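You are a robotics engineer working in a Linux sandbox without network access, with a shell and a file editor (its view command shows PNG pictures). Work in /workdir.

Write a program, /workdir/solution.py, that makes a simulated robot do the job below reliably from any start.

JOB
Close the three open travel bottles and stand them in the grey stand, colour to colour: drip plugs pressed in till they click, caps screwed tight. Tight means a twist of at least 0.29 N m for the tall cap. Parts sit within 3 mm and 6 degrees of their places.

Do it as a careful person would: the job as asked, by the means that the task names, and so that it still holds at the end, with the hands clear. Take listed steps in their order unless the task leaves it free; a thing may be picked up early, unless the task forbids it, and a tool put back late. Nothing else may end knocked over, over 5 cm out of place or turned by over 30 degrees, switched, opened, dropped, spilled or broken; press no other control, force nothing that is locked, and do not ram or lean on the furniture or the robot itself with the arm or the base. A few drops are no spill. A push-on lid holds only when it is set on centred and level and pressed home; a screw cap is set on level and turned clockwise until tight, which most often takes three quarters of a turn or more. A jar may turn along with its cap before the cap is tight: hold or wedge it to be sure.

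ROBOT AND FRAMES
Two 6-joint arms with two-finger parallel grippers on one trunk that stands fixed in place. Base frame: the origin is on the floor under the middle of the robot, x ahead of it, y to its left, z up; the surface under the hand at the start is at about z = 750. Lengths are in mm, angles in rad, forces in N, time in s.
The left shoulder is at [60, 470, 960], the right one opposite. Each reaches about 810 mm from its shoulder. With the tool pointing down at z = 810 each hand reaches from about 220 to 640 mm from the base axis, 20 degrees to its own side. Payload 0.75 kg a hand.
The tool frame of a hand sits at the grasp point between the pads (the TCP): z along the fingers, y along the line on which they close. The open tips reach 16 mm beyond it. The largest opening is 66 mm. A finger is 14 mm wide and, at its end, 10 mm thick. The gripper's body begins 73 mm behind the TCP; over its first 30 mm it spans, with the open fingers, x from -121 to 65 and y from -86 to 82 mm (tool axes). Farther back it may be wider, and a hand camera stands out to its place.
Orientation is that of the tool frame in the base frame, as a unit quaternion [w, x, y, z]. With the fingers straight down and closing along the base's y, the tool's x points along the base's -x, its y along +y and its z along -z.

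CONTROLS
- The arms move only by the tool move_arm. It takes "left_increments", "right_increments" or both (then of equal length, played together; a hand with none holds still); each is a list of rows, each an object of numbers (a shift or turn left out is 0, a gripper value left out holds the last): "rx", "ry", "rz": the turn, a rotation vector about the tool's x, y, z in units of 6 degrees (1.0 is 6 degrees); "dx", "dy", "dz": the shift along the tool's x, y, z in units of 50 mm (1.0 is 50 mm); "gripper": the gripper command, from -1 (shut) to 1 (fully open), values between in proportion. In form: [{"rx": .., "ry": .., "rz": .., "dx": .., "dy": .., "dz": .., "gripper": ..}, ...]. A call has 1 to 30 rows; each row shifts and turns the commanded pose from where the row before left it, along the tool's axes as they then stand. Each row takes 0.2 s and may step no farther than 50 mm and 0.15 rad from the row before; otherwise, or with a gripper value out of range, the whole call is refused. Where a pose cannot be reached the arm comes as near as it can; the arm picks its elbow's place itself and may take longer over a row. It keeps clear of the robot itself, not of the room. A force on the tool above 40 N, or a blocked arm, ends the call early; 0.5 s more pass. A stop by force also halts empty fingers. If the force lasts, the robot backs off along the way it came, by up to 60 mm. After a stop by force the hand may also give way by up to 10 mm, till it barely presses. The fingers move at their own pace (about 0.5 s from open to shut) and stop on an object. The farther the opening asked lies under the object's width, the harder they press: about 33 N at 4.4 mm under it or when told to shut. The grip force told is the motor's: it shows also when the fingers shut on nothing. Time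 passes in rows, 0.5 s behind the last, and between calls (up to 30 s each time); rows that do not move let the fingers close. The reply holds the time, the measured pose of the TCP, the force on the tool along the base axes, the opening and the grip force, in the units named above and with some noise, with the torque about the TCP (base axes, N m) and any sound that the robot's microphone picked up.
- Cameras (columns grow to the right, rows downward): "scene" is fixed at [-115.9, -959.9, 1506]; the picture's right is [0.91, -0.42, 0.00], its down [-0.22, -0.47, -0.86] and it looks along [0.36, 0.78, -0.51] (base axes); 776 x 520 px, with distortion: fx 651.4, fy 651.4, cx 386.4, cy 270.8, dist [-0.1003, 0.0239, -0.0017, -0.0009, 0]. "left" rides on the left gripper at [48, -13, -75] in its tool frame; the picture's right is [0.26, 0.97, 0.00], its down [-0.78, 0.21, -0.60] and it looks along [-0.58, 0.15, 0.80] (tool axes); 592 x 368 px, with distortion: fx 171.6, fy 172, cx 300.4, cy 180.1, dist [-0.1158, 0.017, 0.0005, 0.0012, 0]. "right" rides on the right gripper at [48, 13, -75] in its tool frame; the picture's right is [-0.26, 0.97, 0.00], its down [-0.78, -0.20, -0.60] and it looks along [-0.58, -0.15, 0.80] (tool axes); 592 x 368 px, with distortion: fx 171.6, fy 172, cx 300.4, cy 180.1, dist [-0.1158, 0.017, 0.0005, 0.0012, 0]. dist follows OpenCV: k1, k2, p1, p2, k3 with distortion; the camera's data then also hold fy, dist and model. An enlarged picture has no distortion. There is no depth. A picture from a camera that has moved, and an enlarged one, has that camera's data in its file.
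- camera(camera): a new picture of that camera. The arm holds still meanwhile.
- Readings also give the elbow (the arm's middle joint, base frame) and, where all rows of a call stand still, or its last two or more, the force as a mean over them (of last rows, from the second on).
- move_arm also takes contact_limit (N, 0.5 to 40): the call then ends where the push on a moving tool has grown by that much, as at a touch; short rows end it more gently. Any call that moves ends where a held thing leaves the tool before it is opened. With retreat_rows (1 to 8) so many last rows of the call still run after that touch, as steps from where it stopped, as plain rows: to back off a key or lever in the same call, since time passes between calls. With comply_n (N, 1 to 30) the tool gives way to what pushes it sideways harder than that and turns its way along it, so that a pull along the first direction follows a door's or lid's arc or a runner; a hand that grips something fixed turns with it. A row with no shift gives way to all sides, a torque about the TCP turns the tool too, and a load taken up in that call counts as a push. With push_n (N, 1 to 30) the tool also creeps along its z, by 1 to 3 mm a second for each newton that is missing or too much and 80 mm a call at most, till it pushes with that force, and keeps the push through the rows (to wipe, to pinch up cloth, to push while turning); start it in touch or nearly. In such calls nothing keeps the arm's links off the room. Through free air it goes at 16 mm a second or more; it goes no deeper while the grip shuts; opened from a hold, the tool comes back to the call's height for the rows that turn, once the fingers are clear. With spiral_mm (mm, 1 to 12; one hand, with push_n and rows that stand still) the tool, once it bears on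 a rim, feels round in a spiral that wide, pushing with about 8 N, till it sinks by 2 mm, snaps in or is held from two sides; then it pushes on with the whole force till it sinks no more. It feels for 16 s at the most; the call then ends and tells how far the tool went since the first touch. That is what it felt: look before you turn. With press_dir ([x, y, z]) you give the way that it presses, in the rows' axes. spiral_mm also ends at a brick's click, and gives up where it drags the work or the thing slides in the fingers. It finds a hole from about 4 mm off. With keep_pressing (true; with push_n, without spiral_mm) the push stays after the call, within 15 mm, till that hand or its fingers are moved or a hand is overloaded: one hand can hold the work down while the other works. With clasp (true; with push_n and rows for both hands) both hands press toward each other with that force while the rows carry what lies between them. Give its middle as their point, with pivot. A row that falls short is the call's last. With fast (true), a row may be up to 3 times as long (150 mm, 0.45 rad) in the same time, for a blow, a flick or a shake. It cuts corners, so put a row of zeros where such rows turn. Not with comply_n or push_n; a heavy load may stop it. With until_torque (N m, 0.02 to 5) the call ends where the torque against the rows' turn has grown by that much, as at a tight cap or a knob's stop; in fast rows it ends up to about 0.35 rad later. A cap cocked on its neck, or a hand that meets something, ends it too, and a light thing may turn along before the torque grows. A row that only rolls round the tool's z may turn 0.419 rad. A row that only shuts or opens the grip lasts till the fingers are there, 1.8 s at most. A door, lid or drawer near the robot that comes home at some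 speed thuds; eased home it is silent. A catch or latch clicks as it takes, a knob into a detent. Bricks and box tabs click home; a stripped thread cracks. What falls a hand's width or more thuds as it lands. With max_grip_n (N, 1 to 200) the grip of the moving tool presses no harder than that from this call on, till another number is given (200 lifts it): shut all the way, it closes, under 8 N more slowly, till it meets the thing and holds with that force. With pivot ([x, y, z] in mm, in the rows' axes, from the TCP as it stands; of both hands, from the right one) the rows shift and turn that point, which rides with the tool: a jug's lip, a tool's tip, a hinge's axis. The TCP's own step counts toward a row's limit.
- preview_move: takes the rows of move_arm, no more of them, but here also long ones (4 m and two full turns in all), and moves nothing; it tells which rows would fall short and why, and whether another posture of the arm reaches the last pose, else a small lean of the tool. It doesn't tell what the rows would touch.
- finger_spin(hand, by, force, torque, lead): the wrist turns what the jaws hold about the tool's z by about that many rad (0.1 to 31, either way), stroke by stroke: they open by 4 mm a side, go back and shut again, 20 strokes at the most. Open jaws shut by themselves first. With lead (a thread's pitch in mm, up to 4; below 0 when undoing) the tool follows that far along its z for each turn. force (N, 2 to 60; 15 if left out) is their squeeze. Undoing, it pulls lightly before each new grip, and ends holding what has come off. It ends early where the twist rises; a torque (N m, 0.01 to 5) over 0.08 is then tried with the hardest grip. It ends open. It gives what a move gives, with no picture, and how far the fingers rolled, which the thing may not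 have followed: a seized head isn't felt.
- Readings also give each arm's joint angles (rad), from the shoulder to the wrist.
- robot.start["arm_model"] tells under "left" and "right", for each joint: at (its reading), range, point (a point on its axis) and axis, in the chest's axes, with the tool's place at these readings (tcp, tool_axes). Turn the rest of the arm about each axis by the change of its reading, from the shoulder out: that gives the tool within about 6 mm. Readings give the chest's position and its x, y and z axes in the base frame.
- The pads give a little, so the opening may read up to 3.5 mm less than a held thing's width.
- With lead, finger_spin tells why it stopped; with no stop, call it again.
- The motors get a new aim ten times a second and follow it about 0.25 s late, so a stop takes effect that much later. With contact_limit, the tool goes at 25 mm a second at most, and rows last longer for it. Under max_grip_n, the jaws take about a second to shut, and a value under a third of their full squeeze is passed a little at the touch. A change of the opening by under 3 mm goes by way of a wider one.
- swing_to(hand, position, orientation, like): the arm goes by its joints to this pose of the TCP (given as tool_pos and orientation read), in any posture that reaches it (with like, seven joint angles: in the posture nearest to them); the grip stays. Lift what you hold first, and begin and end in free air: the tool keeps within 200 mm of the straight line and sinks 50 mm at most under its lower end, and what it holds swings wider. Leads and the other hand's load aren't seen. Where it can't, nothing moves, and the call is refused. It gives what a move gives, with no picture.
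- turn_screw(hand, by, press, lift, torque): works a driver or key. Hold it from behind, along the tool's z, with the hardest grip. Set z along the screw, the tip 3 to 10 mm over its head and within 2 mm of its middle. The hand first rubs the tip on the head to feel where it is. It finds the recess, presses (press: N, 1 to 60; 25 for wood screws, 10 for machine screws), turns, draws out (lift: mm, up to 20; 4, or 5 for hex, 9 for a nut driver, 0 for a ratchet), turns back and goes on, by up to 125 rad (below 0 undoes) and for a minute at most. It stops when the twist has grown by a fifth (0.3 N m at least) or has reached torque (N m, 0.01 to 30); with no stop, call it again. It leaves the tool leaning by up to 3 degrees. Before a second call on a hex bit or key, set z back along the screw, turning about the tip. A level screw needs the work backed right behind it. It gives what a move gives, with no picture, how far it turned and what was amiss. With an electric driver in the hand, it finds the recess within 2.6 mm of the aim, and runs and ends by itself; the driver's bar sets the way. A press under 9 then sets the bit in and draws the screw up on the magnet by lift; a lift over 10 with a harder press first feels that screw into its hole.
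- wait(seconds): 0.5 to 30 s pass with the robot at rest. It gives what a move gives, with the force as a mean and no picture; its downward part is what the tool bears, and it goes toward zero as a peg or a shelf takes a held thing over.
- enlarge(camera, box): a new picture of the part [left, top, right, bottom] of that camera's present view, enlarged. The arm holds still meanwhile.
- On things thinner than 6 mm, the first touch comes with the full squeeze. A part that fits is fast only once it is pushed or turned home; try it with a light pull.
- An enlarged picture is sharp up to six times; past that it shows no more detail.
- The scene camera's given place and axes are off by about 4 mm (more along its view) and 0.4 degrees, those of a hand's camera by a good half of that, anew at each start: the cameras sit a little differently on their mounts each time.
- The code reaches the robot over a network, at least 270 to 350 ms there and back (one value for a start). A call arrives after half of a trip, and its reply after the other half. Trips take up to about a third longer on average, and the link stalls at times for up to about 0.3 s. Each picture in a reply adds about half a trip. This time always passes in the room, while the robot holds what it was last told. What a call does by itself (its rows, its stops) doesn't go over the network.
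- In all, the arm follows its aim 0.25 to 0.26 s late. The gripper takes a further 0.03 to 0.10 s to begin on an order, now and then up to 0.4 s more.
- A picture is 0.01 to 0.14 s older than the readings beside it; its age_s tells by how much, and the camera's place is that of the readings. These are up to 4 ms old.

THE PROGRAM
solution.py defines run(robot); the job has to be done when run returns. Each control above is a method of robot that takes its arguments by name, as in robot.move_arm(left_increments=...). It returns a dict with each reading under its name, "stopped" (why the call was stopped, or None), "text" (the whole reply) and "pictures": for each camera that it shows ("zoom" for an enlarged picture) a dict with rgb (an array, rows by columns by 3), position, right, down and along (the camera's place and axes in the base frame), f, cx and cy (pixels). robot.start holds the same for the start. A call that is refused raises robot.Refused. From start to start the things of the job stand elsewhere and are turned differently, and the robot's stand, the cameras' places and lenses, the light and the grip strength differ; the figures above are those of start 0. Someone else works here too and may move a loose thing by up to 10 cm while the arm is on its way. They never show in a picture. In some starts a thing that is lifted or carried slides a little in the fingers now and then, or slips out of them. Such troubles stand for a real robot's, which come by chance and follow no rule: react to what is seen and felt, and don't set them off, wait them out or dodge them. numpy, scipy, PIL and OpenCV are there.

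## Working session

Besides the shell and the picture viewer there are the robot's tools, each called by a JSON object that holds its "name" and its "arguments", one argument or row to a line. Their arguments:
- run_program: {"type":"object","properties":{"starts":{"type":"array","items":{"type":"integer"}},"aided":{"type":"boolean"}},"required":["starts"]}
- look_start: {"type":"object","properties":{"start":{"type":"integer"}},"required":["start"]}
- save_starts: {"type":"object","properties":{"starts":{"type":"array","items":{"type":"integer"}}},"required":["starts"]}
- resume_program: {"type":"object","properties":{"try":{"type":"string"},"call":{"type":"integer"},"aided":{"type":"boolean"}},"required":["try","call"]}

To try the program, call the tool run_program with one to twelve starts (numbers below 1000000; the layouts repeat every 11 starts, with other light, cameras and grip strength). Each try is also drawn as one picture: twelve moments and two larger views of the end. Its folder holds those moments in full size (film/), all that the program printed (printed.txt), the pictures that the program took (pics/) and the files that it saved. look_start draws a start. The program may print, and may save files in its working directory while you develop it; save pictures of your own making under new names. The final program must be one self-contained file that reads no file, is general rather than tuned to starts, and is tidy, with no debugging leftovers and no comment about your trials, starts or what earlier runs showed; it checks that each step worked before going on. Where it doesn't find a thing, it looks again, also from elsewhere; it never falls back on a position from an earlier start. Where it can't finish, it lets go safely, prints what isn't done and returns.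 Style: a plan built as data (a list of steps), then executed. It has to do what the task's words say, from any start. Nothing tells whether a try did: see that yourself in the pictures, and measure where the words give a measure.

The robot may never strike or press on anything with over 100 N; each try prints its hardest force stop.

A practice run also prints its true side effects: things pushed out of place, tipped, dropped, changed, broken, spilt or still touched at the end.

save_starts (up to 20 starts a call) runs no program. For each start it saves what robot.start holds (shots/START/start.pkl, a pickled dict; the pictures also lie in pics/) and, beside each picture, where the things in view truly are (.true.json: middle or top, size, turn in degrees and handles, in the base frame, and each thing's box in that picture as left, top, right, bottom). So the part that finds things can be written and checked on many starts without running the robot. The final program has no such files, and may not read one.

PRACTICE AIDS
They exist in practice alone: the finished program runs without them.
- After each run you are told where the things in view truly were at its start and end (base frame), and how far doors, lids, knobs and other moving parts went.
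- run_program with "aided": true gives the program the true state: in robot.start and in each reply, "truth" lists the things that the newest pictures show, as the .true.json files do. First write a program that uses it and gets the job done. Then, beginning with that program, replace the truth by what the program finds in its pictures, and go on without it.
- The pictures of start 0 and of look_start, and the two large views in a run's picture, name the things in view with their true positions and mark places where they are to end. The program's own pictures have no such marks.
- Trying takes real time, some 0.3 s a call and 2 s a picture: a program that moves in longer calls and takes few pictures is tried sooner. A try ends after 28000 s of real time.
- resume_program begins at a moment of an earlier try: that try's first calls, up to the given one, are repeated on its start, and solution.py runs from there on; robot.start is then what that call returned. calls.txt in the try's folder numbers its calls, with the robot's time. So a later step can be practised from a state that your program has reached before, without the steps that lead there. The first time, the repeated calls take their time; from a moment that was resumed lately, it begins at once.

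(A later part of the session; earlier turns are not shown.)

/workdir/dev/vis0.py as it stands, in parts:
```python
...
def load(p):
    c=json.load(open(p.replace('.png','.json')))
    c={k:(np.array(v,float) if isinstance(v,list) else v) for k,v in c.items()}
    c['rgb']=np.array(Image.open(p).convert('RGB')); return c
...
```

```bash
cd /workdir/dev && python3 - <<'E'
import pickle
for s in range(0,20,3):
    st=pickle.load(open(f'../shots/{s}/start.pkl','rb')); print(s,st['chest position'],st['chest axes'][0],st['arm_model']['left']['point'][1],st['left_tool_pos'],st['right_tool_pos'],[ (k,st['pictures'][k]['f'],st['pictures'][k]['rgb'].shape[:2]) for k in st['pictures']],st['left_width'])
E
cat > p1_geometry.py <<'E'
"""Close three travel bottles (drip plug, then screw cap) and stand them in their stand.

Lengths are in mm, angles in rad and poses are 4 x 4 matrices, unless a name says otherwise.
"""
import itertools
from dataclasses import dataclass, field, replace

import cv2
import numpy as np
from scipy.ndimage import map_coordinates
from scipy.optimize import least_squares
from scipy.spatial.transform import Rotation

SIDES = ("left", "right")
COLOURS = ("blue", "pink", "green")
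UP = np.array([0.0, 0.0, 1.0])
DEG = np.pi / 180

TABLE_Z = 750.0
BOARD_Z = 756.0
STAND_Z = 782.0
HOLE_OFFSET = {"blue": 60.0, "pink": 0.0, "green": -60.0}
RING_RADII = (19.0, 25.0)


class Setback(Exception):
    """A step did not work out; it may be tried again from what is seen then."""


# ---------------------------------------------------------------- geometry

def norm(vector):
    return float(np.linalg.norm(vector))


def unit(vectors):
    vectors = np.asarray(vectors, float)
    return vectors / np.maximum(np.linalg.norm(vectors, axis=-1, keepdims=True), 1e-9)


def rot(vector):
    return cv2.Rodrigues(np.asarray(vector, float))[0]


def rot_y(angle):
    c, s = np.cos(angle), np.sin(angle)
    return np.array([[c, 0, s], [0, 1, 0], [-s, 0, c]])


def rot_z(angle):
    c, s = np.cos(angle), np.sin(angle)
    return np.array([[c, -s, 0], [s, c, 0], [0, 0, 1]])


def turn_of(matrix):
    return Rotation.from_matrix(matrix[:3, :3]).as_rotvec()


def angle_between(a, b):
    return float(np.arctan2(norm(np.cross(a, b)), np.dot(a, b)))


def turn_onto(a, b):
    """The smallest rotation that takes direction a to direction b."""
    return rot(unit(np.cross(a, b)) * angle_between(a, b))


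def wrap(angle):
    return (angle + np.pi) % (2 * np.pi) - np.pi


def bearing(vector):
    return float(np.arctan2(vector[1], vector[0]))


def level(angle):
    return np.array([np.cos(angle), np.sin(angle), 0.0])


def across(axis):
    """Two unit vectors square to an axis and to each other."""
    first = unit(np.cross(axis, [1, 0, 0] if abs(axis[0]) < 0.8 else [0, 1, 0]))
    return first, np.cross(axis, first)


def frame(rotation, position):
    pose = np.eye(4)
    pose[:3, :3], pose[:3, 3] = rotation, position
    return pose


def inverse(pose):
    return frame(pose[:3, :3].T, -pose[:3, :3].T @ pose[:3, 3])


def carry(pose, points):
    return np.asarray(points) @ pose[:3, :3].T + pose[:3, 3]


def shifted(pose, shift):
    return frame(pose[:3, :3], pose[:3, 3] + shift)


def nudge(six):
    """A small pose change given as a shift and a rotation vector."""
    return frame(rot(six[3:]), six[:3])


def gap(pose, target):
    """Shift and rotation vector from one pose to another, in the axes they are given in."""
    return np.r_[target[:3, 3] - pose[:3, 3], turn_of(target[:3, :3] @ pose[:3, :3].T)]


def blend(pose, target, share):
    step = gap(pose, target) * share
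    return frame(rot(step[3:]) @ pose[:3, :3], pose[:3, 3] + step[:3])


def hand_axes(heading, lean=0.0, roll=0.0):
    """Tool axes with the fingers down, swung by `lean` toward `heading`, then rolled."""
    return rot_z(heading) @ rot_y(np.pi - lean) @ rot_z(roll)


# ---------------------------------------------------------------- kinematics

class Chain:
    """Closed-form kinematics of one arm, built from the robot's own description of it."""

    JOINTS = [0, 1, 3, 4, 5, 6]

    def __init__(self, model, chest):
        at = np.array(model["at"])[self.JOINTS]
        points = np.array(model["point"])[self.JOINTS]
        upper = points[2] - points[1]
        self.limits = np.array(model["range"])[self.JOINTS]
        self.sign = np.sign(model["axis"][0][2])
        self.upper = norm(upper)
        self.fore = norm(points[4] - points[2])
        self.hand = norm(model["tcp"] - points[4])
        self.kink = np.arccos(upper[2] / self.upper) - at[1]
        self.base = chest @ frame(np.eye(3), points[1])
        self.zero = np.zeros(6)
        self.twist = np.eye(3)
        axes = chest[:3, :3] @ np.array(model["tool_axes"]).T
        self.twist = rot_z(turn_of(self.pose(at)[:3, :3].T @ axes)[2])

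    @property
    def shoulder(self):
        return self.base[:3, 3]

    def links(self, joints):
        """The elbow, the wrist and the tool's pose."""
        q = joints + self.zero
        plane = self.base[:3, :3] @ rot_z(self.sign * q[0])
        elbow = self.shoulder + plane @ rot_y(q[1] + self.kink)[:, 2] * self.upper
        fore = plane @ rot_y(q[1] + q[2])
        wrist = elbow + fore[:, 2] * self.fore
        tool = fore @ rot_z(self.sign * q[3]) @ rot_y(q[4]) @ rot_z(self.sign * q[5]) @ self.twist
        return elbow, wrist, frame(tool, wrist + tool[:, 2] * self.hand)

    def pose(self, joints):
        return self.links(joints)[2]

    def jacobian(self, joints):
        here = self.pose(joints)
        return np.array([gap(here, self.pose(joints + step)) / 1e-4 for step in np.eye(6) * 1e-4]).T

    def solve(self, pose, least_bend=0.2):
        """Joints for a pose with the elbow up and the forearm unflipped, or None."""
        local = inverse(self.base) @ pose
        wrist = local[:3, 3] - local[:3, 2] * self.hand
        cosine = (wrist @ wrist - self.upper ** 2 - self.fore ** 2) / (2 * self.upper * self.fore)
        if not -0.8 < cosine < np.cos(least_bend):
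            return None
        bend = np.arccos(cosine)
        heading = bearing(wrist)
        lean = np.arctan2(np.hypot(*wrist[:2]), wrist[2]) - np.arctan2(
            self.fore * np.sin(bend), self.upper + self.fore * cosine)
        rest = (rot_z(heading) @ rot_y(lean + bend)).T @ local[:3, :3] @ self.twist.T
        swivel = (np.arctan2(rest[1, 2], rest[0, 2]) + np.pi / 2) % np.pi - np.pi / 2
        rest = rot_z(-swivel) @ rest
        pitch = np.arctan2(rest[0, 2], rest[2, 2])
        roll = np.arctan2(rest[1, 0], rest[1, 1])
        q = np.array([self.sign * heading, lean - self.kink, bend + self.kink,
                      self.sign * swivel, pitch, self.sign * roll]) - self.zero
        inside = (q > self.limits[:, 0] + 0.04) & (q < self.limits[:, 1] - 0.04)
        return q if inside.all() else None
E
cat > t1.py <<'E'
exec(open('p1_geometry.py').read())
import pickle
np.set_printoptions(suppress=True,precision=3,linewidth=200)
st=pickle.load(open('../shots/4/start.pkl','rb'))
log=pickle.load(open('../runs/006_start4/log.pkl','rb'))
for h in SIDES:
    c=Chain(st['arm_model'][h],frame(np.eye(3),st['chest position'])); print(c.upper,c.fore,c.hand,c.kink,c.twist[0])
    E=[]
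    for l in log:
        r=l['r']; q=np.array(r[h+'_joint angles'])[c.JOINTS]; o=r[h+'_orientation']
        T=frame(Rotation.from_quat(o[1:]+o[:1]).as_matrix(),r[h+'_tool_pos']); E.append(gap(c.pose(q),T))
        s=c.solve(c.pose(q))
        if s is None or abs(s-q).max()>1e-6: print('ik',q,s)
    print(np.mean(E,0),np.std(E,0))
E
python3 t1.py
```

```text
0 [-0.0, -0.1, 960.0] [1.0, 0.0, 0.0] [60.0, 470.0, 0.0] [328.1, 131.8, 1043.9] [265.3, -115.3, 1080.1] [('scene', 651.4, (520, 776)), ('right', 171.6, (368, 592)), ('left', 171.6, (368, 592))] 66.1
3 [-0.0, 0.1, 960.0] [1.0, 0.0, 0.0] [60.0, 470.0, 0.0] [325.8, 137.0, 1023.7] [376.4, -179.8, 1009.2] [('scene', 615.1, (520, 776)), ('right', 171.6, (368, 592)), ('left', 171.6, (368, 592))] 66.2
6 [0.0, 0.0, 960.0] [1.0, 0.0, 0.0] [60.0, 470.0, 0.0] [362.3, 208.1, 998.5] [350.7, -684.5, 961.6] [('scene', 651.4, (520, 776)), ('right', 171.6, (368, 592)), ('left', 171.6, (368, 592))] 65.9
9 [-0.1, -0.1, 960.2] [1.0, 0.0, 0.0] [60.0, 470.0, 0.0] [332.7, 119.8, 1013.7] [329.5, -127.7, 1018.0] [('scene', 651.4, (520, 776)), ('right', 171.6, (368, 592)), ('left', 171.6, (368, 592))] 66.3
12 [-0.1, 0.1, 959.8] [1.0, 0.0, 0.0] [60.0, 470.0, 0.0] [334.9, 112.4, 1038.6] [309.9, -170.7, 1068.2] [('scene', 651.4, (520, 776)), ('right', 171.6, (368, 592)), ('left', 171.6, (368, 592))] 66.0
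15 [0.1, -0.1, 960.1] [1.0, 0.0, 0.0] [60.0, 470.0, 0.0] [384.0, 163.6, 971.4] [265.6, -113.1, 1071.9] [('scene', 562.3, (520, 776)), ('right', 171.6, (368, 592)), ('left', 171.6, (368, 592))] 65.9
18 [0.2, 0.2, 959.8] [1.0, 0.0, 0.0] [60.0, 470.0, 0.0] [387.2, 622.1, 957.4] [415.0, -315.5, 1001.6] [('scene', 651.4, (520, 776)), ('right', 171.6, (368, 592)), ('left', 171.6, (368, 592))] 66.0
305.8611122715668 300.0060166063341 199.74531283612137 0.1960366763965723 [1.    0.001 0.   ]
[ 0.008  0.11  -0.205 -0.    -0.001 -0.   ] [0.263 0.256 0.319 0.001 0.001 0.001]
305.8576139317117 299.98508296246996 199.74991864829383 0.1959248473209093 [ 1.    -0.001  0.   ]
[ 0.024  0.124 -0.191  0.    -0.     0.   ] [0.263 0.288 0.332 0.001 0.001 0.001]
```

```bash
cd /workdir/dev && cat > p2_vision.py <<'E'


# ---------------------------------------------------------------- pictures

TINT_WEIGHTS = {"blue": (-1.0, 0.0, 1.0), "pink": (1.0, -2.0, 1.0), "green": (-1.0, 2.0, -1.0)}
TINT_LEVEL = {"blue": 0.09, "pink": 0.09, "green": 0.15}


class View:
    """A picture with its lens, the camera pose that came with it and the corrected pose."""

    def __init__(self, picture):
        self.rgb = cv2.GaussianBlur(np.asarray(picture["rgb"], np.float32), (0, 0), 0.7)
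        self.size = np.array(self.rgb.shape[1::-1], float)
        self.focal = np.array([picture["f"], picture.get("fy", picture["f"])], float)
        self.middle = np.array([picture["cx"], picture["cy"]], float)
        self.dist = np.array(picture.get("dist", np.zeros(5)), float)
        axes = np.array([picture["right"], picture["down"], picture["along"]], float).T
        self.told = frame(Rotation.from_matrix(axes).as_matrix(), picture["position"])
        self.pose = self.told
        self.tool = None
        self.layers = {}

    @property
    def eye(self):
        return self.pose[:3, 3]

    def project(self, points, pose=None):
        """Pixels of points; those far outside the lens's field come out far outside the picture."""
        pose = self.pose if pose is None else pose
        local = (np.asarray(points) - pose[:3, 3]) @ pose[:3, :3]
        depth = np.maximum(local[..., 2], 1.0)
        x, y = local[..., 0] / depth, local[..., 1] / depth
        if self.dist.any():
            k1, k2, p1, p2, k3 = self.dist
            r2 = np.minimum(x * x + y * y, 7.0)
            gain = 1 + r2 * (k1 + r2 * (k2 + r2 * k3))
            xy = np.clip(x * y, -4, 4)
            x, y = (x * gain + 2 * p1 * xy + p2 * (r2 + 2 * np.minimum(x * x, r2)),
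                    y * gain + 2 * p2 * xy + p1 * (r2 + 2 * np.minimum(y * y, r2)))
        return np.stack([x, y], -1) * self.focal + self.middle

    def rays(self, pixels):
        plain = (np.asarray(pixels, float) - self.middle) / self.focal
        if self.dist.any():
            criteria = (cv2.TERM_CRITERIA_COUNT, 30, 0)
            plain = cv2.undistortPointsIter(plain.reshape(-1, 1, 2), np.eye(3), self.dist,
                                            None, None, criteria).reshape(plain.shape)
        return unit(np.concatenate([plain, np.ones_like(plain[..., :1])], -1) @ self.pose[:3, :3].T)

    def on_level(self, pixels, height):
        rays = self.rays(pixels)
        return self.eye + rays * ((height - self.eye[2]) / np.minimum(rays[..., 2:], -1e-3))

    def shows(self, pixels, margin=0.0):
        return ((pixels >= margin) & (pixels <= self.size - 1 - margin)).all(-1)

    def scale(self, point):
        """Pixels to the millimetre at a point."""
        sides = across(unit(point - self.eye))
        return float(np.mean([norm(self.project(point + s) - self.project(point)) for s in sides]))

    def layer(self, name):
        """A colour's strength regardless of shade, or the brightness for the name "light"."""
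        if name not in self.layers:
            total = self.rgb.sum(-1)
            self.layers[name] = (total / 3 if name == "light"
                                 else self.rgb @ np.float32(TINT_WEIGHTS[name]) / (total + 40))
        return self.layers[name]

    def mask(self, colour):
        return self.layer(colour) > TINT_LEVEL[colour]

    def sample(self, name, pixels, outside=np.nan):
        where = [pixels[..., 1], pixels[..., 0]]
        return map_coordinates(self.layer(name), where, order=1, cval=outside)

    def is_black(self, pixels):
        """Where the picture shows the robot's own black parts."""
        tint = np.max([self.sample(c, pixels, 0) / TINT_LEVEL[c] for c in COLOURS], 0)
        return (self.sample("light", pixels, 0) < 42) & (tint < 1)


def profiles(view, name, pixels, normals, span):
    steps = np.arange(-span - 1.5, span + 1.6, 0.5)
    return steps, view.sample(name, pixels[:, None] + steps[:, None] * normals[:, None])


def peaks(steps, response):
    """The sub-pixel place and the height of each row's greatest value."""
    response = np.nan_to_num(response, nan=-1.0)
    rows = np.arange(len(response))
    best = np.clip(response.argmax(1), 1, response.shape[1] - 2)
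    before, top, after = (response[rows, best + k] for k in (-1, 0, 1))
    fine = np.clip((before - after) / (2 * np.minimum(before - 2 * top + after, -1e-6)), -1, 1)
    return steps[best] + fine * 0.5, top


def colour_edges(view, colour, pixels, normals, span):
    """Where a colour ends along outward normals, and which of these edges are usable."""
    steps, values = profiles(view, colour, pixels, normals, span)
    offset, fall = peaks(steps[3:-3], values[:, :-6] - values[:, 6:])
    edges = pixels + normals * offset[:, None]
    inside = view.sample(colour, edges - 2 * normals, 0) > 0.8 * TINT_LEVEL[colour]
    return edges, (fall > 0.45 * TINT_LEVEL[colour]) & inside


def robust_fit(residuals, guess, sigma, width, rounds=4):
    """Gauss-Newton with Cauchy weights of that width and a prior about zero; also the curvature."""
    x = np.array(guess, float)
    steps = np.diag(np.minimum(sigma, 1.0) * 1e-3)
    for _ in range(rounds):
        error = residuals(x)
        slope = np.array([(residuals(x + s) - error) / s.sum() for s in steps]).T
        weight = 1 / (1 + (error / width) ** 2) / (3 * width) ** 2
        curvature = slope.T @ (slope * weight[:, None])
        x -= np.linalg.solve(curvature + np.diag(sigma ** -2.0),
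                             slope.T @ (weight * error) + x / sigma ** 2)
    return x, curvature


def circle(count):
    angles = np.arange(count) * 2 * np.pi / count
    return np.c_[np.cos(angles), np.sin(angles), np.zeros(count)]


def loop_normals(view, points, outward, pose=None):
    """Pixels of a closed loop of points, with the normals that point the outward way."""
    pixels = view.project(points, pose)
    tangent = np.roll(pixels, -1, 0) - np.roll(pixels, 1, 0)
    normals = unit(tangent[:, ::-1] * [1, -1])
    side = ((view.project(points + 0.1 * outward, pose) - pixels) * normals).sum(1)
    return pixels, normals * np.sign(side)[:, None]


# ---------------------------------------------------------------- the stand

@dataclass
class Stand:
    centre: np.ndarray
    heading: float

    def hole(self, colour):
        return self.centre + level(self.heading) * HOLE_OFFSET[colour]

    def local(self, points):
        return (np.asarray(points) - self.centre) @ rot_z(self.heading)


def spot_stand(view, around, reach):
    """The best match for the three rings in a top view of the picture, and its score (0 to 1)."""
    cell = 2.5
    ticks = np.arange(-reach - 90, reach + 90, cell)
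    ground = np.stack(np.meshgrid(around[0] + ticks, around[1] + ticks, [STAND_Z]), -1)[:, :, 0]
    pixels = view.project(ground).astype(np.float32)
    radius = np.hypot(*np.meshgrid(np.arange(-14, 15), np.arange(-14, 15))) * cell
    ring, blank = (radius > 18.5) & (radius < 25.5), (radius < 14) | ((radius > 29) & (radius < 35))
    kernel = np.float32(ring / ring.sum() - blank / blank.sum())
    match = {}
    for colour in COLOURS:
        top = cv2.remap(np.float32(view.mask(colour)), pixels, None, cv2.INTER_LINEAR)
        match[colour] = cv2.dilate(cv2.filter2D(top, -1, kernel), np.ones((3, 3)))
    best = (-1.0, None)
    for heading in np.arange(0, 360, 5) * DEG:
        total = 0
        for colour in COLOURS:
            shift = np.c_[np.eye(2), -level(heading)[:2] * HOLE_OFFSET[colour] / cell]
            total = total + cv2.warpAffine(match[colour], shift, match[colour].shape) / 3
        total = cv2.GaussianBlur(total, (0, 0), 1)
        where = np.unravel_index(total.argmax(), total.shape)
        if total[where] > best[0]:
            best = (float(total[where]), Stand(ground[where].astype(float), heading))
    return best[1], best[0]


def fit_to_stand(view, stand, start, sigma):
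    """Move the camera till the stand's rings lie on their picture.

    Returns the camera's pose, the curvature of the fit and the share of the rings that was seen.
    """
    ring = circle(60)
    pivot = frame(np.eye(3), stand.centre)

    def camera(x):
        return pivot @ nudge(x) @ inverse(pivot) @ start

    x, scale = np.zeros(6), view.scale(stand.centre)
    for slack in (5.0, 4.0, 2.5, 1.5, 1.0, 1.0):
        span = max(2.0, slack * scale)
        found = []
        for colour, (radius, way) in itertools.product(COLOURS, zip(RING_RADII, (-1, 1))):
            points = stand.hole(colour) + ring * radius
            pixels, normals = loop_normals(view, points, ring * way, camera(x))
            edges, usable = colour_edges(view, colour, pixels, normals, span)
            found.append(np.c_[points, edges, normals][usable])
        points, edges, normals = np.split(np.concatenate(found), [3, 5], 1)

        def misfit(x):
            return ((view.project(points, camera(x)) - edges) * normals).sum(1)

        x, curvature = robust_fit(misfit, x, np.array(sigma), max(0.4, span / 8))
    return camera(x), curvature, (abs(misfit(x)) < max(0.8, 0.35 * scale)).sum() / (6 * len(ring))


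def stand_as_seen(stand, seen):
    """The change of a camera's pose that makes a stand seen at one place lie at another."""
    return frame(rot_z(stand.heading), stand.centre) @ inverse(frame(rot_z(seen.heading), seen.centre))
E
cat > p3_arm.py <<'E'


# ---------------------------------------------------------------- one arm

FULL_OPENING = 66.0


class Arm:
    """One arm: its readings, the pose it was told, and the calibration that links them to the room."""

    def __init__(self, robot, side):
        self.robot, self.side = robot, side
        start = robot.start
        chest = frame(np.array(start["chest axes"]).T, start["chest position"])
        self.told = Chain(start["arm_model"][side], chest)
        self.true = Chain(start["arm_model"][side], chest)
        self.lens = View(start["pictures"][side])
        self.read(start)
        self.told_mount = inverse(self.told.pose(self.joints)) @ self.lens.told
        self.mount = self.told_mount
        self.aim = self.joints.copy()
        self.way = np.zeros(6)
        self.trim = np.zeros((2, 6))
        self.sightings = []
        self.in_step = False

    # readings

    def read(self, reply):
        self.reply = reply
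        w, x, y, z = reply[f"{self.side}_orientation"]
        pose = frame(Rotation.from_quat([x, y, z, w]).as_matrix(), reply[f"{self.side}_tool_pos"])
        joints = np.array(reply[f"{self.side}_joint angles"])[Chain.JOINTS]
        self.joints = self.refined(joints, pose, 8e-4)
        self.width = reply[f"{self.side}_width"]
        self.force = np.array(reply[f"{self.side}_wrist_force"], float)
        self.moment = np.array(reply[f"{self.side}_moment"], float)

    def refined(self, joints, pose, turn_noise):
        weight = 1 / np.repeat([0.1, turn_noise], 3)
        slope = np.r_[self.told.jacobian(joints) * weight[:, None], np.eye(6) / 5e-4]
        error = np.r_[gap(self.told.pose(joints), pose) * weight, np.zeros(6)]
        return joints + np.linalg.lstsq(slope, error, rcond=None)[0]

    @property
    def pose(self):
        return self.true.pose(self.joints)

    def heading_to(self, point):
        return bearing(point - self.true.shoulder)

    def distance_to(self, point):
        return norm((point - self.true.shoulder)[:2])

    def solve(self, pose):
        joints = self.true.solve(pose, 0.1)
        if joints is None:
            raise Setback(f"the {self.side} arm cannot reach {pose[:3, 3].round()}")
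        return joints

    # pictures

    def look(self, points=None, margin=0.0):
        """A picture from the hand, enlarged to the points and so many millimetres around them."""
        self.lens.pose = self.pose @ self.mount
        view = take_picture(self.robot, self.side, self.lens, points, margin)
        view.joints = self.refined(self.joints, view.told @ inverse(self.told_mount), 2e-4)
        self.place(view)
        return view

    def place(self, view):
        view.tool = self.true.pose(view.joints)
        view.pose = view.tool @ self.mount

    def sight_stand(self, view, stand):
        """Keep what a picture of the stand tells of the camera's true pose."""
        seen, score = spot_stand(view, stand.centre, 70)
        if score < 0.3:
            return False
        start = stand_as_seen(stand, seen) @ view.pose
        pose, curvature, share = fit_to_stand(view, stand, start, [30] * 3 + [0.1] * 3)
        if share < 0.4:
            return False
        spread = np.linalg.inv(curvature + np.eye(6) * 1e-6) + np.diag([0.4] * 3 + [0.003] * 3) ** 2
        weight = np.linalg.cholesky(np.linalg.inv(spread)).T
        self.sightings.append((view.joints, pose, stand.centre, weight))
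        return True

    def calibrate(self, mount_shift=None):
        """Fit the joints' zeros, the base and the camera's mount to the sightings of the stand."""
        prior = np.array([0.02] * 3 + [0.035] * 3 + [12, 12, 5, 0.015, 0.015, 0.04] + [2.5] * 3 + [0.005] * 3)
        expected = np.zeros(len(prior))
        if mount_shift is not None:
            expected[12:15], prior[12:15] = mount_shift, 0.3

        def adopt(x):
            self.true.zero = x[:6]
            self.true.base = self.told.base @ nudge(x[6:12])
            self.mount = shifted(self.told_mount @ nudge(np.r_[0, 0, 0, x[15:]]), x[12:15])

        def misfit(scaled):
            adopt(expected + scaled * prior)
            errors = [scaled]
            for joints, pose, centre, weight in self.sightings:
                change = self.true.pose(joints) @ self.mount @ inverse(pose)
                errors.append(weight @ np.r_[carry(change, centre) - centre, turn_of(change)])
            return np.concatenate(errors)

        fit = least_squares(misfit, np.zeros(len(prior)), loss="soft_l1", f_scale=2.5)
        return misfit(fit.x)[len(prior):].reshape(-1, 6)

    # motion

    def lead(self, joints, way):
        """How far the aim has to lie ahead of each joint, against weight and friction."""
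        elbow, wrist, tool = self.told.links(joints)
        outward = unit((wrist - self.told.shoulder) * [1, 1, 0])
        arm, fore, hand = ((b - a) @ outward for a, b in
                           ((self.told.shoulder, wrist), (elbow, wrist), (wrist, tool[:3, 3])))
        sag = np.array([0, 0.039 * arm + 0.012 * hand, 0.036 * fore + 0.01 * hand, 0, 0.022 * hand, 0])
        drag = np.array([4.5, 2 + 0.56 * sag[1], 7.0, 2.0, 2.5, 5.5])
        trim = np.where(way > 0, self.trim[0], self.trim[1]) * abs(way)
        return (way * drag - sag) / 1000 + trim

    def aims_for(self, path):
        """The aims that lead the joints along a path, with the slack taken up first."""
        aims, previous = [], self.joints
        for joints in path:
            step = joints - previous
            moving = abs(step) > 4e-4
            way = np.where(moving, np.sign(step), self.way)
            if not aims and (way != self.way).any():
                slack = previous + self.lead(previous, np.where(way != self.way, 0.6 * way, way))
                aims.append(np.where(way != self.way, slack, self.aim))
            self.way, previous = way, np.where(moving, joints, previous)
            aims.append(joints + self.lead(joints, way))
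        return aims

    def rows_for(self, aims):
        rows, pose = [], self.told.pose(self.aim)
        for aim in aims:
            target = self.told.pose(aim)
            step = gap(pose, target)
            count = int(max(norm(step[:3]) / 48, norm(step[3:]) / 0.147)) + 1
            start = pose
            for k in range(1, count + 1):
                after = blend(start, target, k / count)
                local = inverse(pose) @ after
                values = np.r_[local[:3, 3] / 50, turn_of(local) / (6 * DEG)]
                rows.append(dict(zip(("dx", "dy", "dz", "rx", "ry", "rz"), map(float, values))))
                pose = after
            self.aim = aim
        return rows

    def send(self, rows, **options):
        """Play rows; a call that ends early leaves the told pose unknown."""
        for first in range(0, len(rows), 30):
            self.read(self.robot.move_arm(**{f"{self.side}_increments": rows[first:first + 30]}, **options))
            if self.reply["stopped"]:
                self.in_step = False
                return False
        return True

    def swing(self, joints):
        """Go by the joints, which also makes the told pose known again."""
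        self.way = np.where(abs(joints - self.joints) > 2e-3, np.sign(joints - self.joints), 0)
        aim = joints + self.lead(joints, self.way)
        pose = self.told.pose(aim)
        x, y, z, w = Rotation.from_matrix(pose[:3, :3]).as_quat()
        try:
            self.read(self.robot.swing_to(hand=self.side, position=pose[:3, 3].tolist(),
                                          orientation=[w, x, y, z], like=np.insert(aim, 2, 0).tolist()))
        except self.robot.Refused as reason:
            raise Setback(f"the {self.side} arm found no way: {reason}")
        self.aim, self.in_step = aim, not self.reply["stopped"]

    def follow(self, path, opening=None, **options):
        if not self.in_step:
            self.swing(self.joints)
        rows = self.rows_for(self.aims_for(path))
        if opening is not None:
            rows[0]["gripper"] = grip_value(opening)
        return self.send(rows, **options)

    def line(self, pose, speed=120.0):
        """The joint path of a straight move, eased at both ends."""
        here = self.pose
        step = gap(here, pose)
        count = int(max(norm(step[:3]) / speed, norm(step[3:]) / 0.55) / 0.2 * 1.25) + 2
        shares = np.arange(1, count + 1) / count
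        shares = shares - np.sin(2 * np.pi * shares) / (2 * np.pi) * 0.35
        return [self.solve(blend(here, pose, share)) for share in shares]

    def go(self, pose, speed=120.0, opening=None):
        if not self.follow(self.line(pose, speed), opening):
            raise Setback(f"the {self.side} arm was stopped: {self.reply['stopped']}")

    def grip(self, opening, force=200):
        self.send([{"gripper": grip_value(opening)}], max_grip_n=force)


def grip_value(opening):
    return float(np.clip(2 * opening / FULL_OPENING - 1, -1, 1))


def take_picture(robot, camera, lens, points=None, margin=0.0):
    if points is not None:
        around = np.r_[np.eye(3), -np.eye(3)] * margin
        pixels = lens.project(np.reshape(points, (-1, 1, 3)) + around).reshape(-1, 2)
        low, high = pixels.min(0), pixels.max(0)
        half = np.maximum((high - low) / 2, lens.size / 12)
        middle = np.clip((low + high) / 2, np.minimum(half, lens.size / 2),
                         np.maximum(lens.size - half, lens.size / 2))
        box = np.r_[np.maximum(middle - half, 0), np.minimum(middle + half, lens.size)]
        if (half < 0.42 * lens.size).all():
            reply = robot.enlarge(camera=camera, box=[int(round(v)) for v in box])
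            return View(reply["pictures"]["zoom"])
    return View(robot.camera(camera=camera)["pictures"][camera])
E
cat > t2.py <<'E'
exec(open('p1_geometry.py').read()+open('p2_vision.py').read())
import pickle,json,time
np.set_printoptions(suppress=True,precision=1,linewidth=200)
for s in range(20):
    st=pickle.load(open(f'../shots/{s}/start.pkl','rb')); out=[]
    T=[t['centre'] for t in json.load(open(f'../shots/{s}/pics/000_scene.true.json'))['things'] if t['name']=='bottle stand']
    T=np.array(T[0] if T else [448,-61,0])
    t=time.time()
    for c in('scene','left','right'):
        v=View(st['pictures'][c]); S,sc=spot_stand(v,np.array([420,0,0]),260)
        p,cur,sh=fit_to_stand(v,S,v.pose,[30]*3+[.1]*3)
        out.append(f'{c[0]} {(S.centre-T)[:2]} {S.heading/DEG:.0f} {sc:.2f} {sh:.2f}')
    print(s,' | '.join(out),round(time.time()-t,1))
E
python3 t2.py
```

```text
0 s [2. 6.] 90 0.81 0.40 | l [ -8.  -11.5] 90 0.88 0.54 | r [-3.  -1.5] 90 0.76 0.42 1.6
1 s [-3.   3.5] 90 0.89 0.46 | l [-10.5   1. ] 85 0.84 0.50 | r [  7. -14.] 90 0.61 0.42 1.5
2 s [-0.5  3.5] 90 0.92 0.46 | l [ 7. 16.] 90 0.56 0.47 | r [-20.5  -1.5] 90 0.70 0.45 1.5
3 s [-3.   3.5] 90 0.89 0.44 | l [-5.5  1. ] 90 0.78 0.48 | r [-13.  -9.] 90 0.79 0.51 1.3
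4 s [-5.5  8.5] 90 0.83 0.46 | l [-13.   23.5] 90 0.66 0.44 | r [-15.5  -1.5] 90 0.65 0.47 1.5
5 s [-8.   8.5] 90 0.86 0.45 | l [ 2.  -6.5] 85 0.75 0.48 | r [ -3. -19.] 90 0.44 0.35 1.4
6 s [-3.  18.5] 90 0.79 0.37 | l [-10.5  11. ] 90 0.72 0.53 | r [ -15.5 -489. ] 0 0.04 0.03 1.4
7 s [-0.5  1. ] 90 0.86 0.48 | l [-378. -289.] 0 0.00 0.00 | r [ -0.5 -29. ] 90 0.66 0.40 1.5
8 s [9.5 6. ] 90 0.80 0.46 | l [-10.5   6. ] 90 0.77 0.44 | r [-15.5  18.5] 85 0.84 0.45 1.4
9 s [14.5  1. ] 90 0.19 0.13 | l [-18.   -1.5] 90 0.70 0.51 | r [17. -4.] 90 0.63 0.34 1.4
10 s [-3.  1.] 90 0.94 0.51 | l [-18.  -21.5] 90 0.78 0.49 | r [  4.5 -11.5] 90 0.74 0.57 1.4
11 s [-0.5  6. ] 90 0.88 0.39 | l [ -8.  -16.5] 90 0.89 0.47 | r [-3.  1.] 90 0.93 0.66 1.1
12 s [-3. 16.] 90 0.93 0.46 | l [-13.   6.] 85 0.79 0.50 | r [  7. -14.] 90 0.59 0.40 1.0
13 s [-0.5  1. ] 90 0.91 0.54 | l [-3. 16.] 95 0.38 0.30 | r [-18.   1.] 95 0.84 0.53 1.6
14 s [-3.  -1.5] 90 0.53 0.31 | l [-5.5  1. ] 90 0.82 0.49 | r [-18.  -16.5] 90 0.65 0.45 1.5
15 s [-0.5  6. ] 90 0.92 0.43 | l [-15.5  23.5] 90 0.62 0.49 | r [-18.  -4.] 85 0.65 0.43 1.5
16 s [-0.5 -1.5] 90 0.90 0.48 | l [ 2. 16.] 85 0.77 0.49 | r [ -3.  -11.5] 90 0.77 0.45 1.1
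17 s [-5.5 -1.5] 90 0.89 0.55 | l [-8. 11.] 90 0.77 0.51 | r [  2.  -16.5] 90 0.73 0.43 1.5
18 s [-5.5  3.5] 90 0.76 0.44 | l [-378. -289.] 0 0.00 0.00 | r [ -0.5 -21.5] 90 0.73 0.42 1.8
19 s [-10.5   3.5] 90 0.52 0.32 | l [-8.   8.5] 90 0.79 0.46 | r [-3. 21.] 85 0.80 0.71 1.5
```

```bash
cd /workdir/dev && cat > x_common.py <<'E'


import pickle, time
np.set_printoptions(suppress=True,precision=1,linewidth=200)
LOG=[]
def keep(tag,view,**kw):
    LOG.append(dict(tag=tag,rgb=np.clip(view.raw,0,255).astype(np.uint8),focal=view.focal,middle=view.middle,dist=view.dist,told=view.told,pose=view.pose,tool=view.tool,**kw))
def save(): pickle.dump(LOG,open('log.pkl','wb'))
_init=View.__init__
def _vi(self,picture):
    _init(self,picture); self.raw=picture['rgb']; self.serial=None
View.__init__=_vi
def jmove(arm,q,opening=None):
    d=q-arm.joints; n=int(max(abs(d).max()/0.12,norm(gap(arm.pose,arm.true.pose(q))[:3])/40))+2
    s=np.arange(1,n+1)/n; s=s-np.sin(2*np.pi*s)/(2*np.pi)*0.2
    if not arm.follow([arm.joints+d*k for k in s],opening): print('stopped',arm.reply['stopped'])
def park(arm):
    jmove(arm,arm.solve(frame(hand_axes(0),arm.true.shoulder*[1,1,0]+[290,0,1030])))
def show(arm,tag,target=None):
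    r=arm.reply; extra={k:v for k,v in r.items() if k not in START_KEYS and 'allow' not in k and k!='truth'}
    print(tag,arm.side[0],'t',r['time'],'p',arm.pose[:3,3],'' if target is None else f'err {gap(target,arm.pose)[:3]} {gap(target,arm.pose)[3:]/DEG}','F',arm.force,'M',r[arm.side+'_moment'],'w',arm.width,r[arm.side+'_gripper_force'],r['stopped'] or '',extra or '')
def truth(reply,name): return [t for t in reply.get('truth',[]) if t['name']==name]
def setup(robot,sides=SIDES):
    global START_KEYS
    START_KEYS=set(robot.start)
    arms={s:Arm(robot,s) for s in SIDES}
    for a in arms.values(): park(a)
    r=robot.camera(camera='scene'); scene=View(r['pictures']['scene'])
    t=truth(r,'bottle stand')+truth(robot.start,'bottle stand')
    stand=Stand(np.array(t[0]['centre'][:2]+[STAND_Z]) if t else np.array([448,-61,STAND_Z]),np.pi/2)
    pts=[stand.hole(c) for c in COLOURS]
    for s in sides:
        a=arms[s]; D=a.distance_to(stand.centre); h=a.heading_to(stand.centre)
        for out,side,z,lean,roll in ((0,0,1000,0,0),(20,0,930,0,-60),(20,0,930,0,60),(-60,100,950,0,30),(-60,-100,950,0,-30),(-50,0,925,40,0),(-130,0,950,65,0),(-30,0,950,35,160)):
            rad=min(D+out,530+200*np.sin(lean*DEG)); hh=h+side/rad
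            p=a.true.shoulder+rad*level(hh); p[2]=z
            q=a.true.solve(frame(hand_axes(hh,lean*DEG,roll*DEG*a.true.sign),p))
            if q is None: print('no ik',out,lean,roll); continue
            jmove(a,q); v=a.look(pts,45 if len(a.sightings)<2 else 32)
            ok=a.sight_stand(v,stand); keep('cal'+s,v,ok=ok,joints=v.joints)
            if ok: e=a.calibrate()
        print(s,len(a.sightings),'res',e.std(0),'zero',a.true.zero*1000,'mount',gap(a.told_mount,a.mount)[:3])
        if s!=sides[-1]: park(a)
    return arms,stand,scene
E
cat > x1.py <<'E'
def run(robot):
    arms,stand,scene=setup(robot,('right','left'))
    a=arms['left']
    v=take_picture(robot,'scene',scene,[stand.hole(c) for c in COLOURS],60)
    seen,sc=spot_stand(v,stand.centre,50); p,_,sh=fit_to_stand(v,stand,stand_as_seen(stand,seen)@v.pose,[10]*3+[.007]*3); print('scene',sc,sh,gap(v.pose,p)[:3],gap(v.pose,p)[3:]/DEG); fix=p@inverse(v.pose)
    for w in (66,30,14,0):
        a.grip(w); a.send([{}]); v=a.look(carry(a.pose,[[0,-40,10],[0,40,10],[0,0,-15]]),8); keep('fingers',v,w=a.width,mount=a.mount)
    a.grip(66)
    c=np.array([400,150,900.])
    h=a.heading_to(c)
    for lean,dh,rolls in ((0,0,range(-160,161,32)),(40,0,range(-160,161,64)),(75,0,range(-160,161,64)),(35,-110,range(-150,151,60))):
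        for roll in rolls:
            q=a.true.solve(frame(hand_axes(h+dh*DEG,lean*DEG,roll*DEG),c+[0,0,60*(lean>50)+30]))
            if q is None: continue
            jmove(a,q); v=take_picture(robot,'scene',scene,carry(a.pose,[[0,0,10],[0,0,-130]]),100); v.pose=fix@v.pose; v.tool=a.pose; keep('carve',v)
    save()
E
cat > build.sh <<'E'
#!/bin/bash
cd /workdir/dev; cat p[0-9]*.py "$@" > ../solution.py; python3 -m py_compile ../solution.py && wc -l ../solution.py
E
chmod +x build.sh; ./build.sh x_common.py x1.py
```

```text
672 ../solution.py
```

{"name": "run_program", "arguments": {
  "starts": [5,2],
  "aided": true
}}

```text
start 5: the program ran to its end; ended at 241 s after 114 calls; force stops 0; side effects: none; picture: runs/007_start5/film.png
truly, at the start (base frame, mm): blue-banded bottle middle [327.0, 251.0, 802.0], turned -156.0 degrees; pink-banded bottle middle [615.0, 145.0, 796.0], turned 13.0 degrees; green-banded bottle middle [339.0, 349.0, 796.0], turned -149.0 degrees; drip plug middle [330.0, 129.0, 767.0], turned -94.0 degrees; tall cap middle [594.0, 40.0, 764.0], turned 88.0 degrees; drip plug middle [328.0, -25.0, 767.0], turned 60.0 degrees; tall cap middle [501.0, 97.0, 772.0], turned 65.0 degrees; drip plug middle [458.0, 4.0, 767.0], turned -23.0 degrees; tall cap middle [495.0, -72.0, 772.0], turned 55.0 degrees; bottle stand middle [398.0, 89.0, 769.0], turned -90.0 degrees; bottle board middle [433.0, 79.0, 758.0], turned -90.0 degrees; wipes box middle [463.0, 580.0, 758.0], turned -95.0 degrees; lens box middle [358.0, 585.0, 759.0], turned -86.0 degrees; bottle leaflet middle [775.0, 190.0, 883.0], turned -94.0 degrees
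truly, at the end (base frame, mm): blue-banded bottle middle [327.0, 251.0, 802.0], turned -156.0 degrees; pink-banded bottle middle [615.0, 145.0, 796.0], turned 13.0 degrees; green-banded bottle middle [339.0, 349.0, 796.0], turned -149.0 degrees; drip plug middle [330.0, 129.0, 767.0], turned -94.0 degrees; tall cap middle [594.0, 40.0, 764.0], turned 88.0 degrees; drip plug middle [328.0, -25.0, 767.0], turned 60.0 degrees; tall cap middle [501.0, 97.0, 772.0], turned 65.0 degrees; drip plug middle [458.0, 4.0, 767.0], turned -23.0 degrees; tall cap middle [495.0, -72.0, 772.0], turned 55.0 degrees; bottle stand middle [398.0, 89.0, 769.0], turned -90.0 degrees; bottle board middle [433.0, 79.0, 758.0], turned -90.0 degrees; bottle brush middle [428.0, -445.0, 812.0], turned -90.0 degrees; washed cap middle [361.0, -445.0, 767.0], turned -90.0 degrees; washed cap middle [361.0, -505.0, 767.0], turned -90.0 degrees; washed cap middle [361.0, -385.0, 767.0], turned -90.0 degrees; short peg middle [468.0, -490.0, 780.0], turned -90.0 degrees
right 8 res [0.4 0.3 0.3 0.3 0.3 0.2] zero [  0.8  -6.9  -0.4  -5.  -34.7 -10.4] mount [ 2.  -1.7 -5.7]
left 8 res [3.9 3.6 0.9 0.8 0.7 1.7] zero [ -2.1 -13.1   2.2  35.3  37.   37.4] mount [-1.4  0.5  1.7]
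scene 0.7519639730453491 1.0 [0.8 6.1 0.8] [-0.5 -0.5  0.1]

start 2: the program ran to its end; ended at 236 s after 114 calls; force stops 0; side effects: none; picture: runs/007_start2/film.png
truly, at the start (base frame, mm): blue-banded bottle middle [423.0, 88.0, 802.0], turned 103.0 degrees; pink-banded bottle middle [513.0, 137.0, 802.0], turned -147.0 degrees; green-banded bottle middle [585.0, -69.0, 796.0], turned 155.0 degrees; drip plug middle [638.0, -265.0, 761.0], turned -88.0 degrees; tall cap middle [459.0, -116.0, 772.0], turned -99.0 degrees; drip plug middle [498.0, -182.0, 767.0], turned 104.0 degrees; tall cap middle [586.0, 31.0, 766.0], turned 61.0 degrees; drip plug middle [411.0, -359.0, 761.0], turned -115.0 degrees; tall cap middle [295.0, -86.0, 770.0], turned -10.0 degrees; bottle stand middle [398.0, -61.0, 769.0], turned -90.0 degrees; bottle board middle [433.0, -71.0, 758.0], turned -90.0 degrees; lens box middle [358.0, 435.0, 759.0], turned -86.0 degrees; wipes box middle [463.0, 430.0, 758.0], turned -95.0 degrees
truly, at the end (base frame, mm): blue-banded bottle middle [423.0, 88.0, 802.0], turned 103.0 degrees; pink-banded bottle middle [513.0, 137.0, 802.0], turned -147.0 degrees; green-banded bottle middle [585.0, -69.0, 796.0], turned 155.0 degrees; tall cap middle [459.0, -116.0, 772.0], turned -99.0 degrees; drip plug middle [498.0, -182.0, 767.0], turned 104.0 degrees; tall cap middle [586.0, 31.0, 766.0], turned 61.0 degrees; drip plug middle [411.0, -359.0, 761.0], turned -115.0 degrees; tall cap middle [295.0, -86.0, 770.0], turned -10.0 degrees; bottle brush middle [428.0, -595.0, 812.0], turned -90.0 degrees; bottle stand middle [398.0, -61.0, 769.0], turned -90.0 degrees; washed cap middle [361.0, -535.0, 767.0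], turned -90.0 degrees; bottle board middle [433.0, -71.0, 758.0], turned -90.0 degrees; washed cap middle [361.0, -595.0, 767.0], turned -90.0 degrees; short peg middle [468.0, -550.0, 780.0], turned -90.0 degrees; long peg middle [543.0, -535.0, 795.0], turned -90.0 degrees; washed cap middle [361.0, -655.0, 767.0], turned -90.0 degrees
right 8 res [0.2 0.4 0.4 0.3 0.5 0.3] zero [  1.7   3.5   0.9 -25.2 -22.1  53.9] mount [ 1.7 -0.6 -0.5]
left 8 res [0.2 0.2 0.3 0.1 0.4 0.2] zero [  0.1  -3.7  -4.8  -7.7 -11.2 -41.9] mount [ 3.6 -1.2 -3.6]
scene 0.3335740864276886 0.33611111111111114 [514.   52.5 -10.3] [-0.1 -0.1 45.1]
```

```bash
cd /workdir/dev && cat > off.py <<'E'
import glob,pickle,json,time,sys
for _f in sorted(glob.glob('/workdir/dev/p[0-9]*.py')): exec(compile(open(_f).read(),_f,'exec'))
from PIL import Image
np.set_printoptions(suppress=True,precision=2,linewidth=200)
def mkview(d):
    T=d['told']; pic=dict(rgb=d['rgb'],f=d['focal'][0],fy=d['focal'][1],cx=d['middle'][0],cy=d['middle'][1],dist=d['dist'],position=T[:3,3],right=T[:3,0],down=T[:3,1],along=T[:3,2])
    v=View(pic); v.pose=d['pose']; v.tool=d['tool']; v.raw=d['rgb']; v.d=d; return v
def loadlog(run): return pickle.load(open(f'/workdir/runs/{run}/log.pkl','rb'))
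def sheet(ims,cols,scale=1.0,out='/workdir/pics/a.png'):
    w=max(i.shape[1] for i in ims);h=max(i.shape[0] for i in ims); rows=(len(ims)+cols-1)//cols
    W=np.zeros((h*rows,w*cols,3),np.uint8)
    for k,i in enumerate(ims): W[h*(k//cols):h*(k//cols)+i.shape[0],w*(k%cols):w*(k%cols)+i.shape[1]]=i
    if scale!=1: W=cv2.resize(W,None,fx=scale,fy=scale,interpolation=cv2.INTER_AREA)
    Image.fromarray(W).save(out)
def dots(im,px,col=(255,255,0),r=1):
    for p in np.reshape(px,(-1,2)):
        if np.isfinite(p).all() and abs(p).max()<5000: cv2.circle(im,(int(p[0]*8),int(p[1]*8)),int(r*8),col,-1,cv2.LINE_AA,3)
def bright(im,g=0.55): return (255*(im/255.)**g).astype(np.uint8)
E
cat > a6.py <<'E'
exec(open('off.py').read())
L=loadlog('007_start5')
sheet([bright(d['rgb']) for d in L if d['tag']=='carve'][0:24:2],4,0.5)
sheet([bright(d['rgb']) for d in L if d['tag']=='fingers'],2,1,'/workdir/pics/b.png')
print([d['w'] for d in L if d['tag']=='fingers'])
E
python3 a6.py
```

```text
[66.2, 29.9, 14.1, 0.0]
```

View /workdir/pics/a.png

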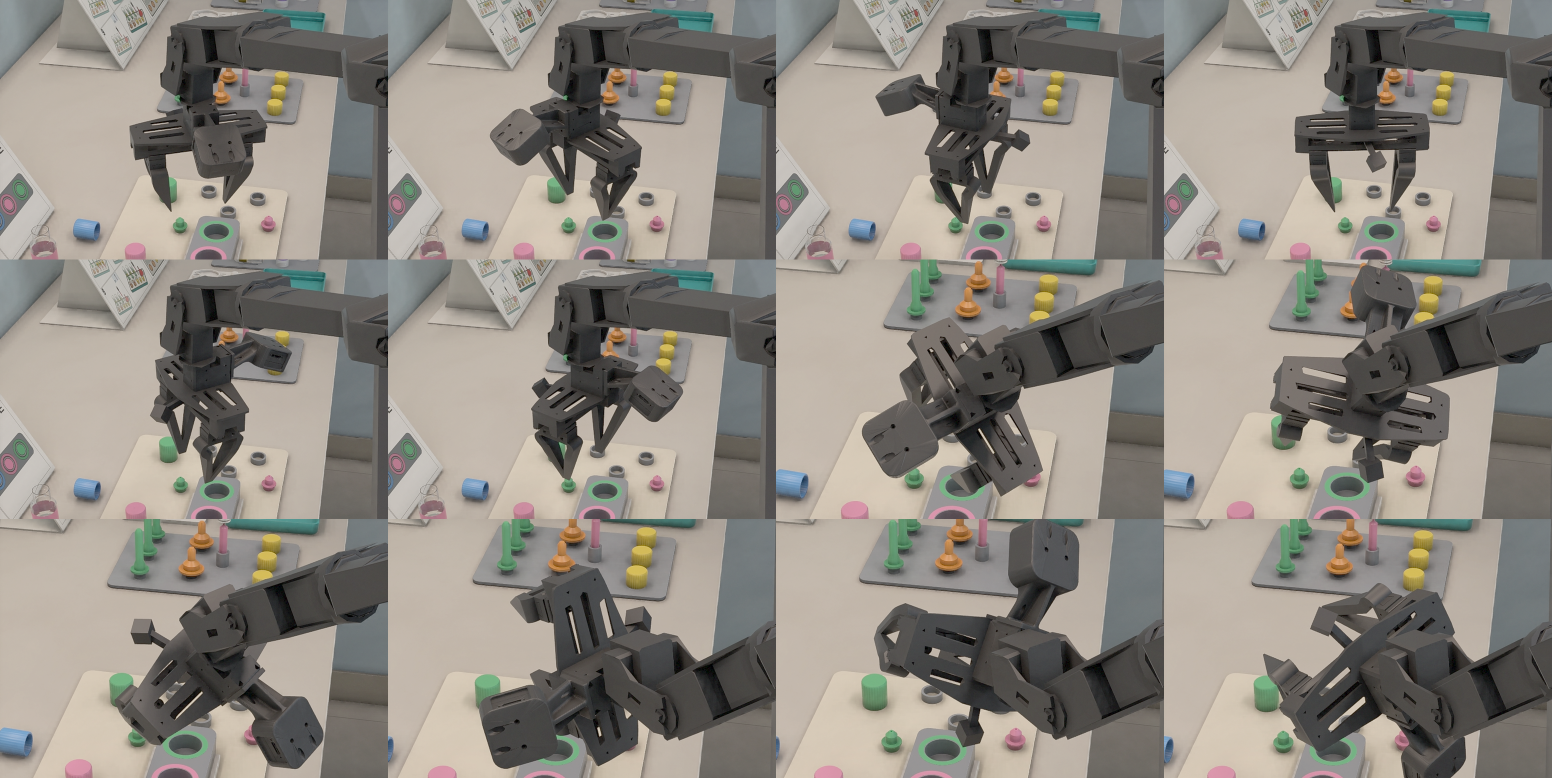

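View /workdir/pics/b.png

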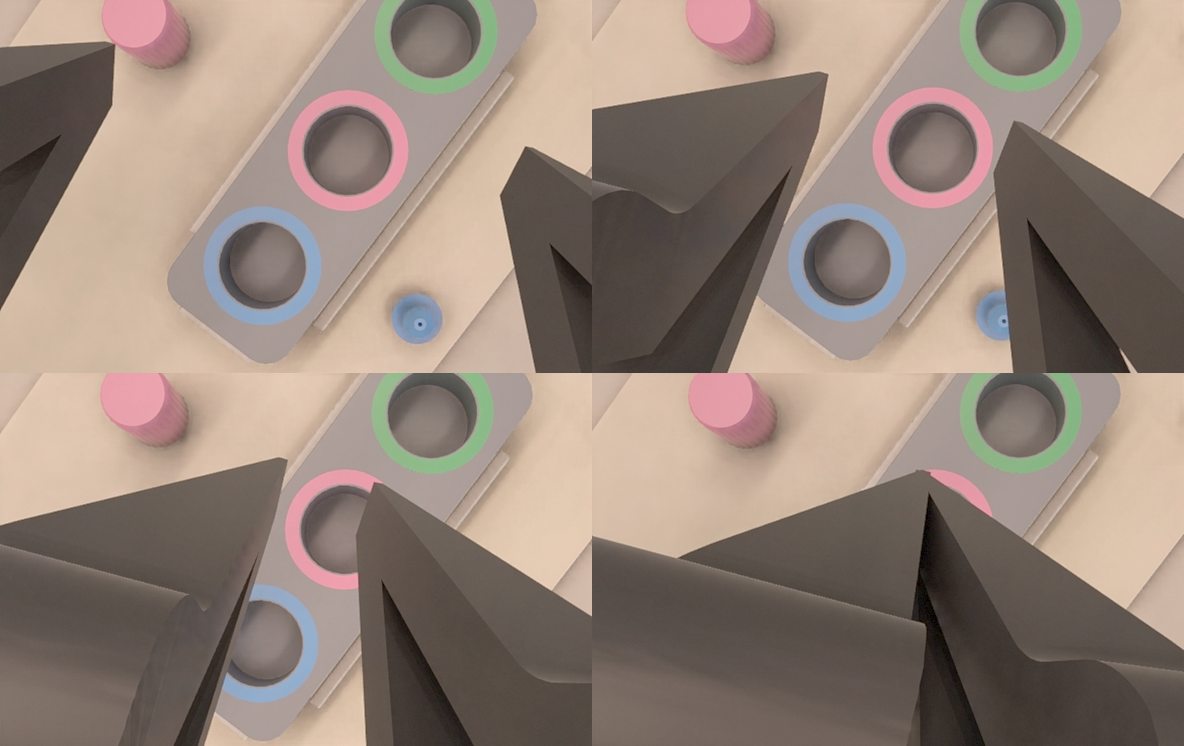

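```bash
cd /workdir/dev && cat > a7.py <<'E'
exec(open('off.py').read())
L=loadlog('007_start5'); stand=Stand(np.array([398,89,782.]),np.pi/2); ims=[]
for d in L:
    if d['tag']!='calleft': continue
    v=mkview(d); seen,sc=spot_stand(v,stand.centre,70); p,c,sh=fit_to_stand(v,stand,stand_as_seen(stand,seen)@v.pose,[30]*3+[.1]*3)
    print(round(sc,2),round(sh,2),seen.centre-stand.centre,seen.heading/DEG,gap(v.told,p)[:3],gap(v.told,p)[3:]/DEG,np.sqrt(np.diag(np.linalg.inv(c)))*[1,1,1,57,57,57])
    im=v.raw.copy()
    for k in COLOURS: dots(im,v.project(stand.hole(k)+circle(40)*25,p))
    ims.append(im)
sheet(ims,4,0.55)
E
python3 a7.py
```

```text
0.76 1.0 [  5. -10.   0.] 85.0 [7.92 4.62 3.09] [0.57 2.99 2.92] [0.05 0.06 0.24 0.25 0.85 0.06]
0.78 1.0 [0. 5. 0.] 90.0 [1.95 4.46 1.48] [0.23 2.19 3.22] [0.09 0.08 0.22 0.26 1.27 0.08]
0.77 1.0 [0. 0. 0.] 90.0 [7.9  4.68 3.1 ] [0.66 3.03 3.15] [0.04 0.05 0.17 0.15 0.52 0.04]
0.79 1.0 [-2.5  0.   0. ] 90.0 [6.16 3.15 1.78] [0.05 2.9  3.34] [0.04 0.11 0.26 0.14 0.35 0.04]
0.68 0.91 [0. 0. 0.] 90.0 [5.56 4.04 3.69] [0.82 2.6  3.38] [0.15 0.07 0.27 0.28 0.35 0.16]
0.7 0.93 [0.  2.5 0. ] 90.0 [6.64 2.27 0.13] [-0.64  3.69  3.24] [0.1  0.08 0.18 0.12 0.21 0.08]
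0.58 0.79 [-10. -10.   0.] 90.0 [10.69  3.62 -1.29] [-0.54  3.56  3.98] [0.31 0.32 0.33 0.12 0.17 0.14]
0.76 0.98 [0.  2.5 0. ] 90.0 [11.5   6.63 -3.76] [-0.72  4.41  2.98] [0.05 0.05 0.21 0.2  0.89 0.05]
```

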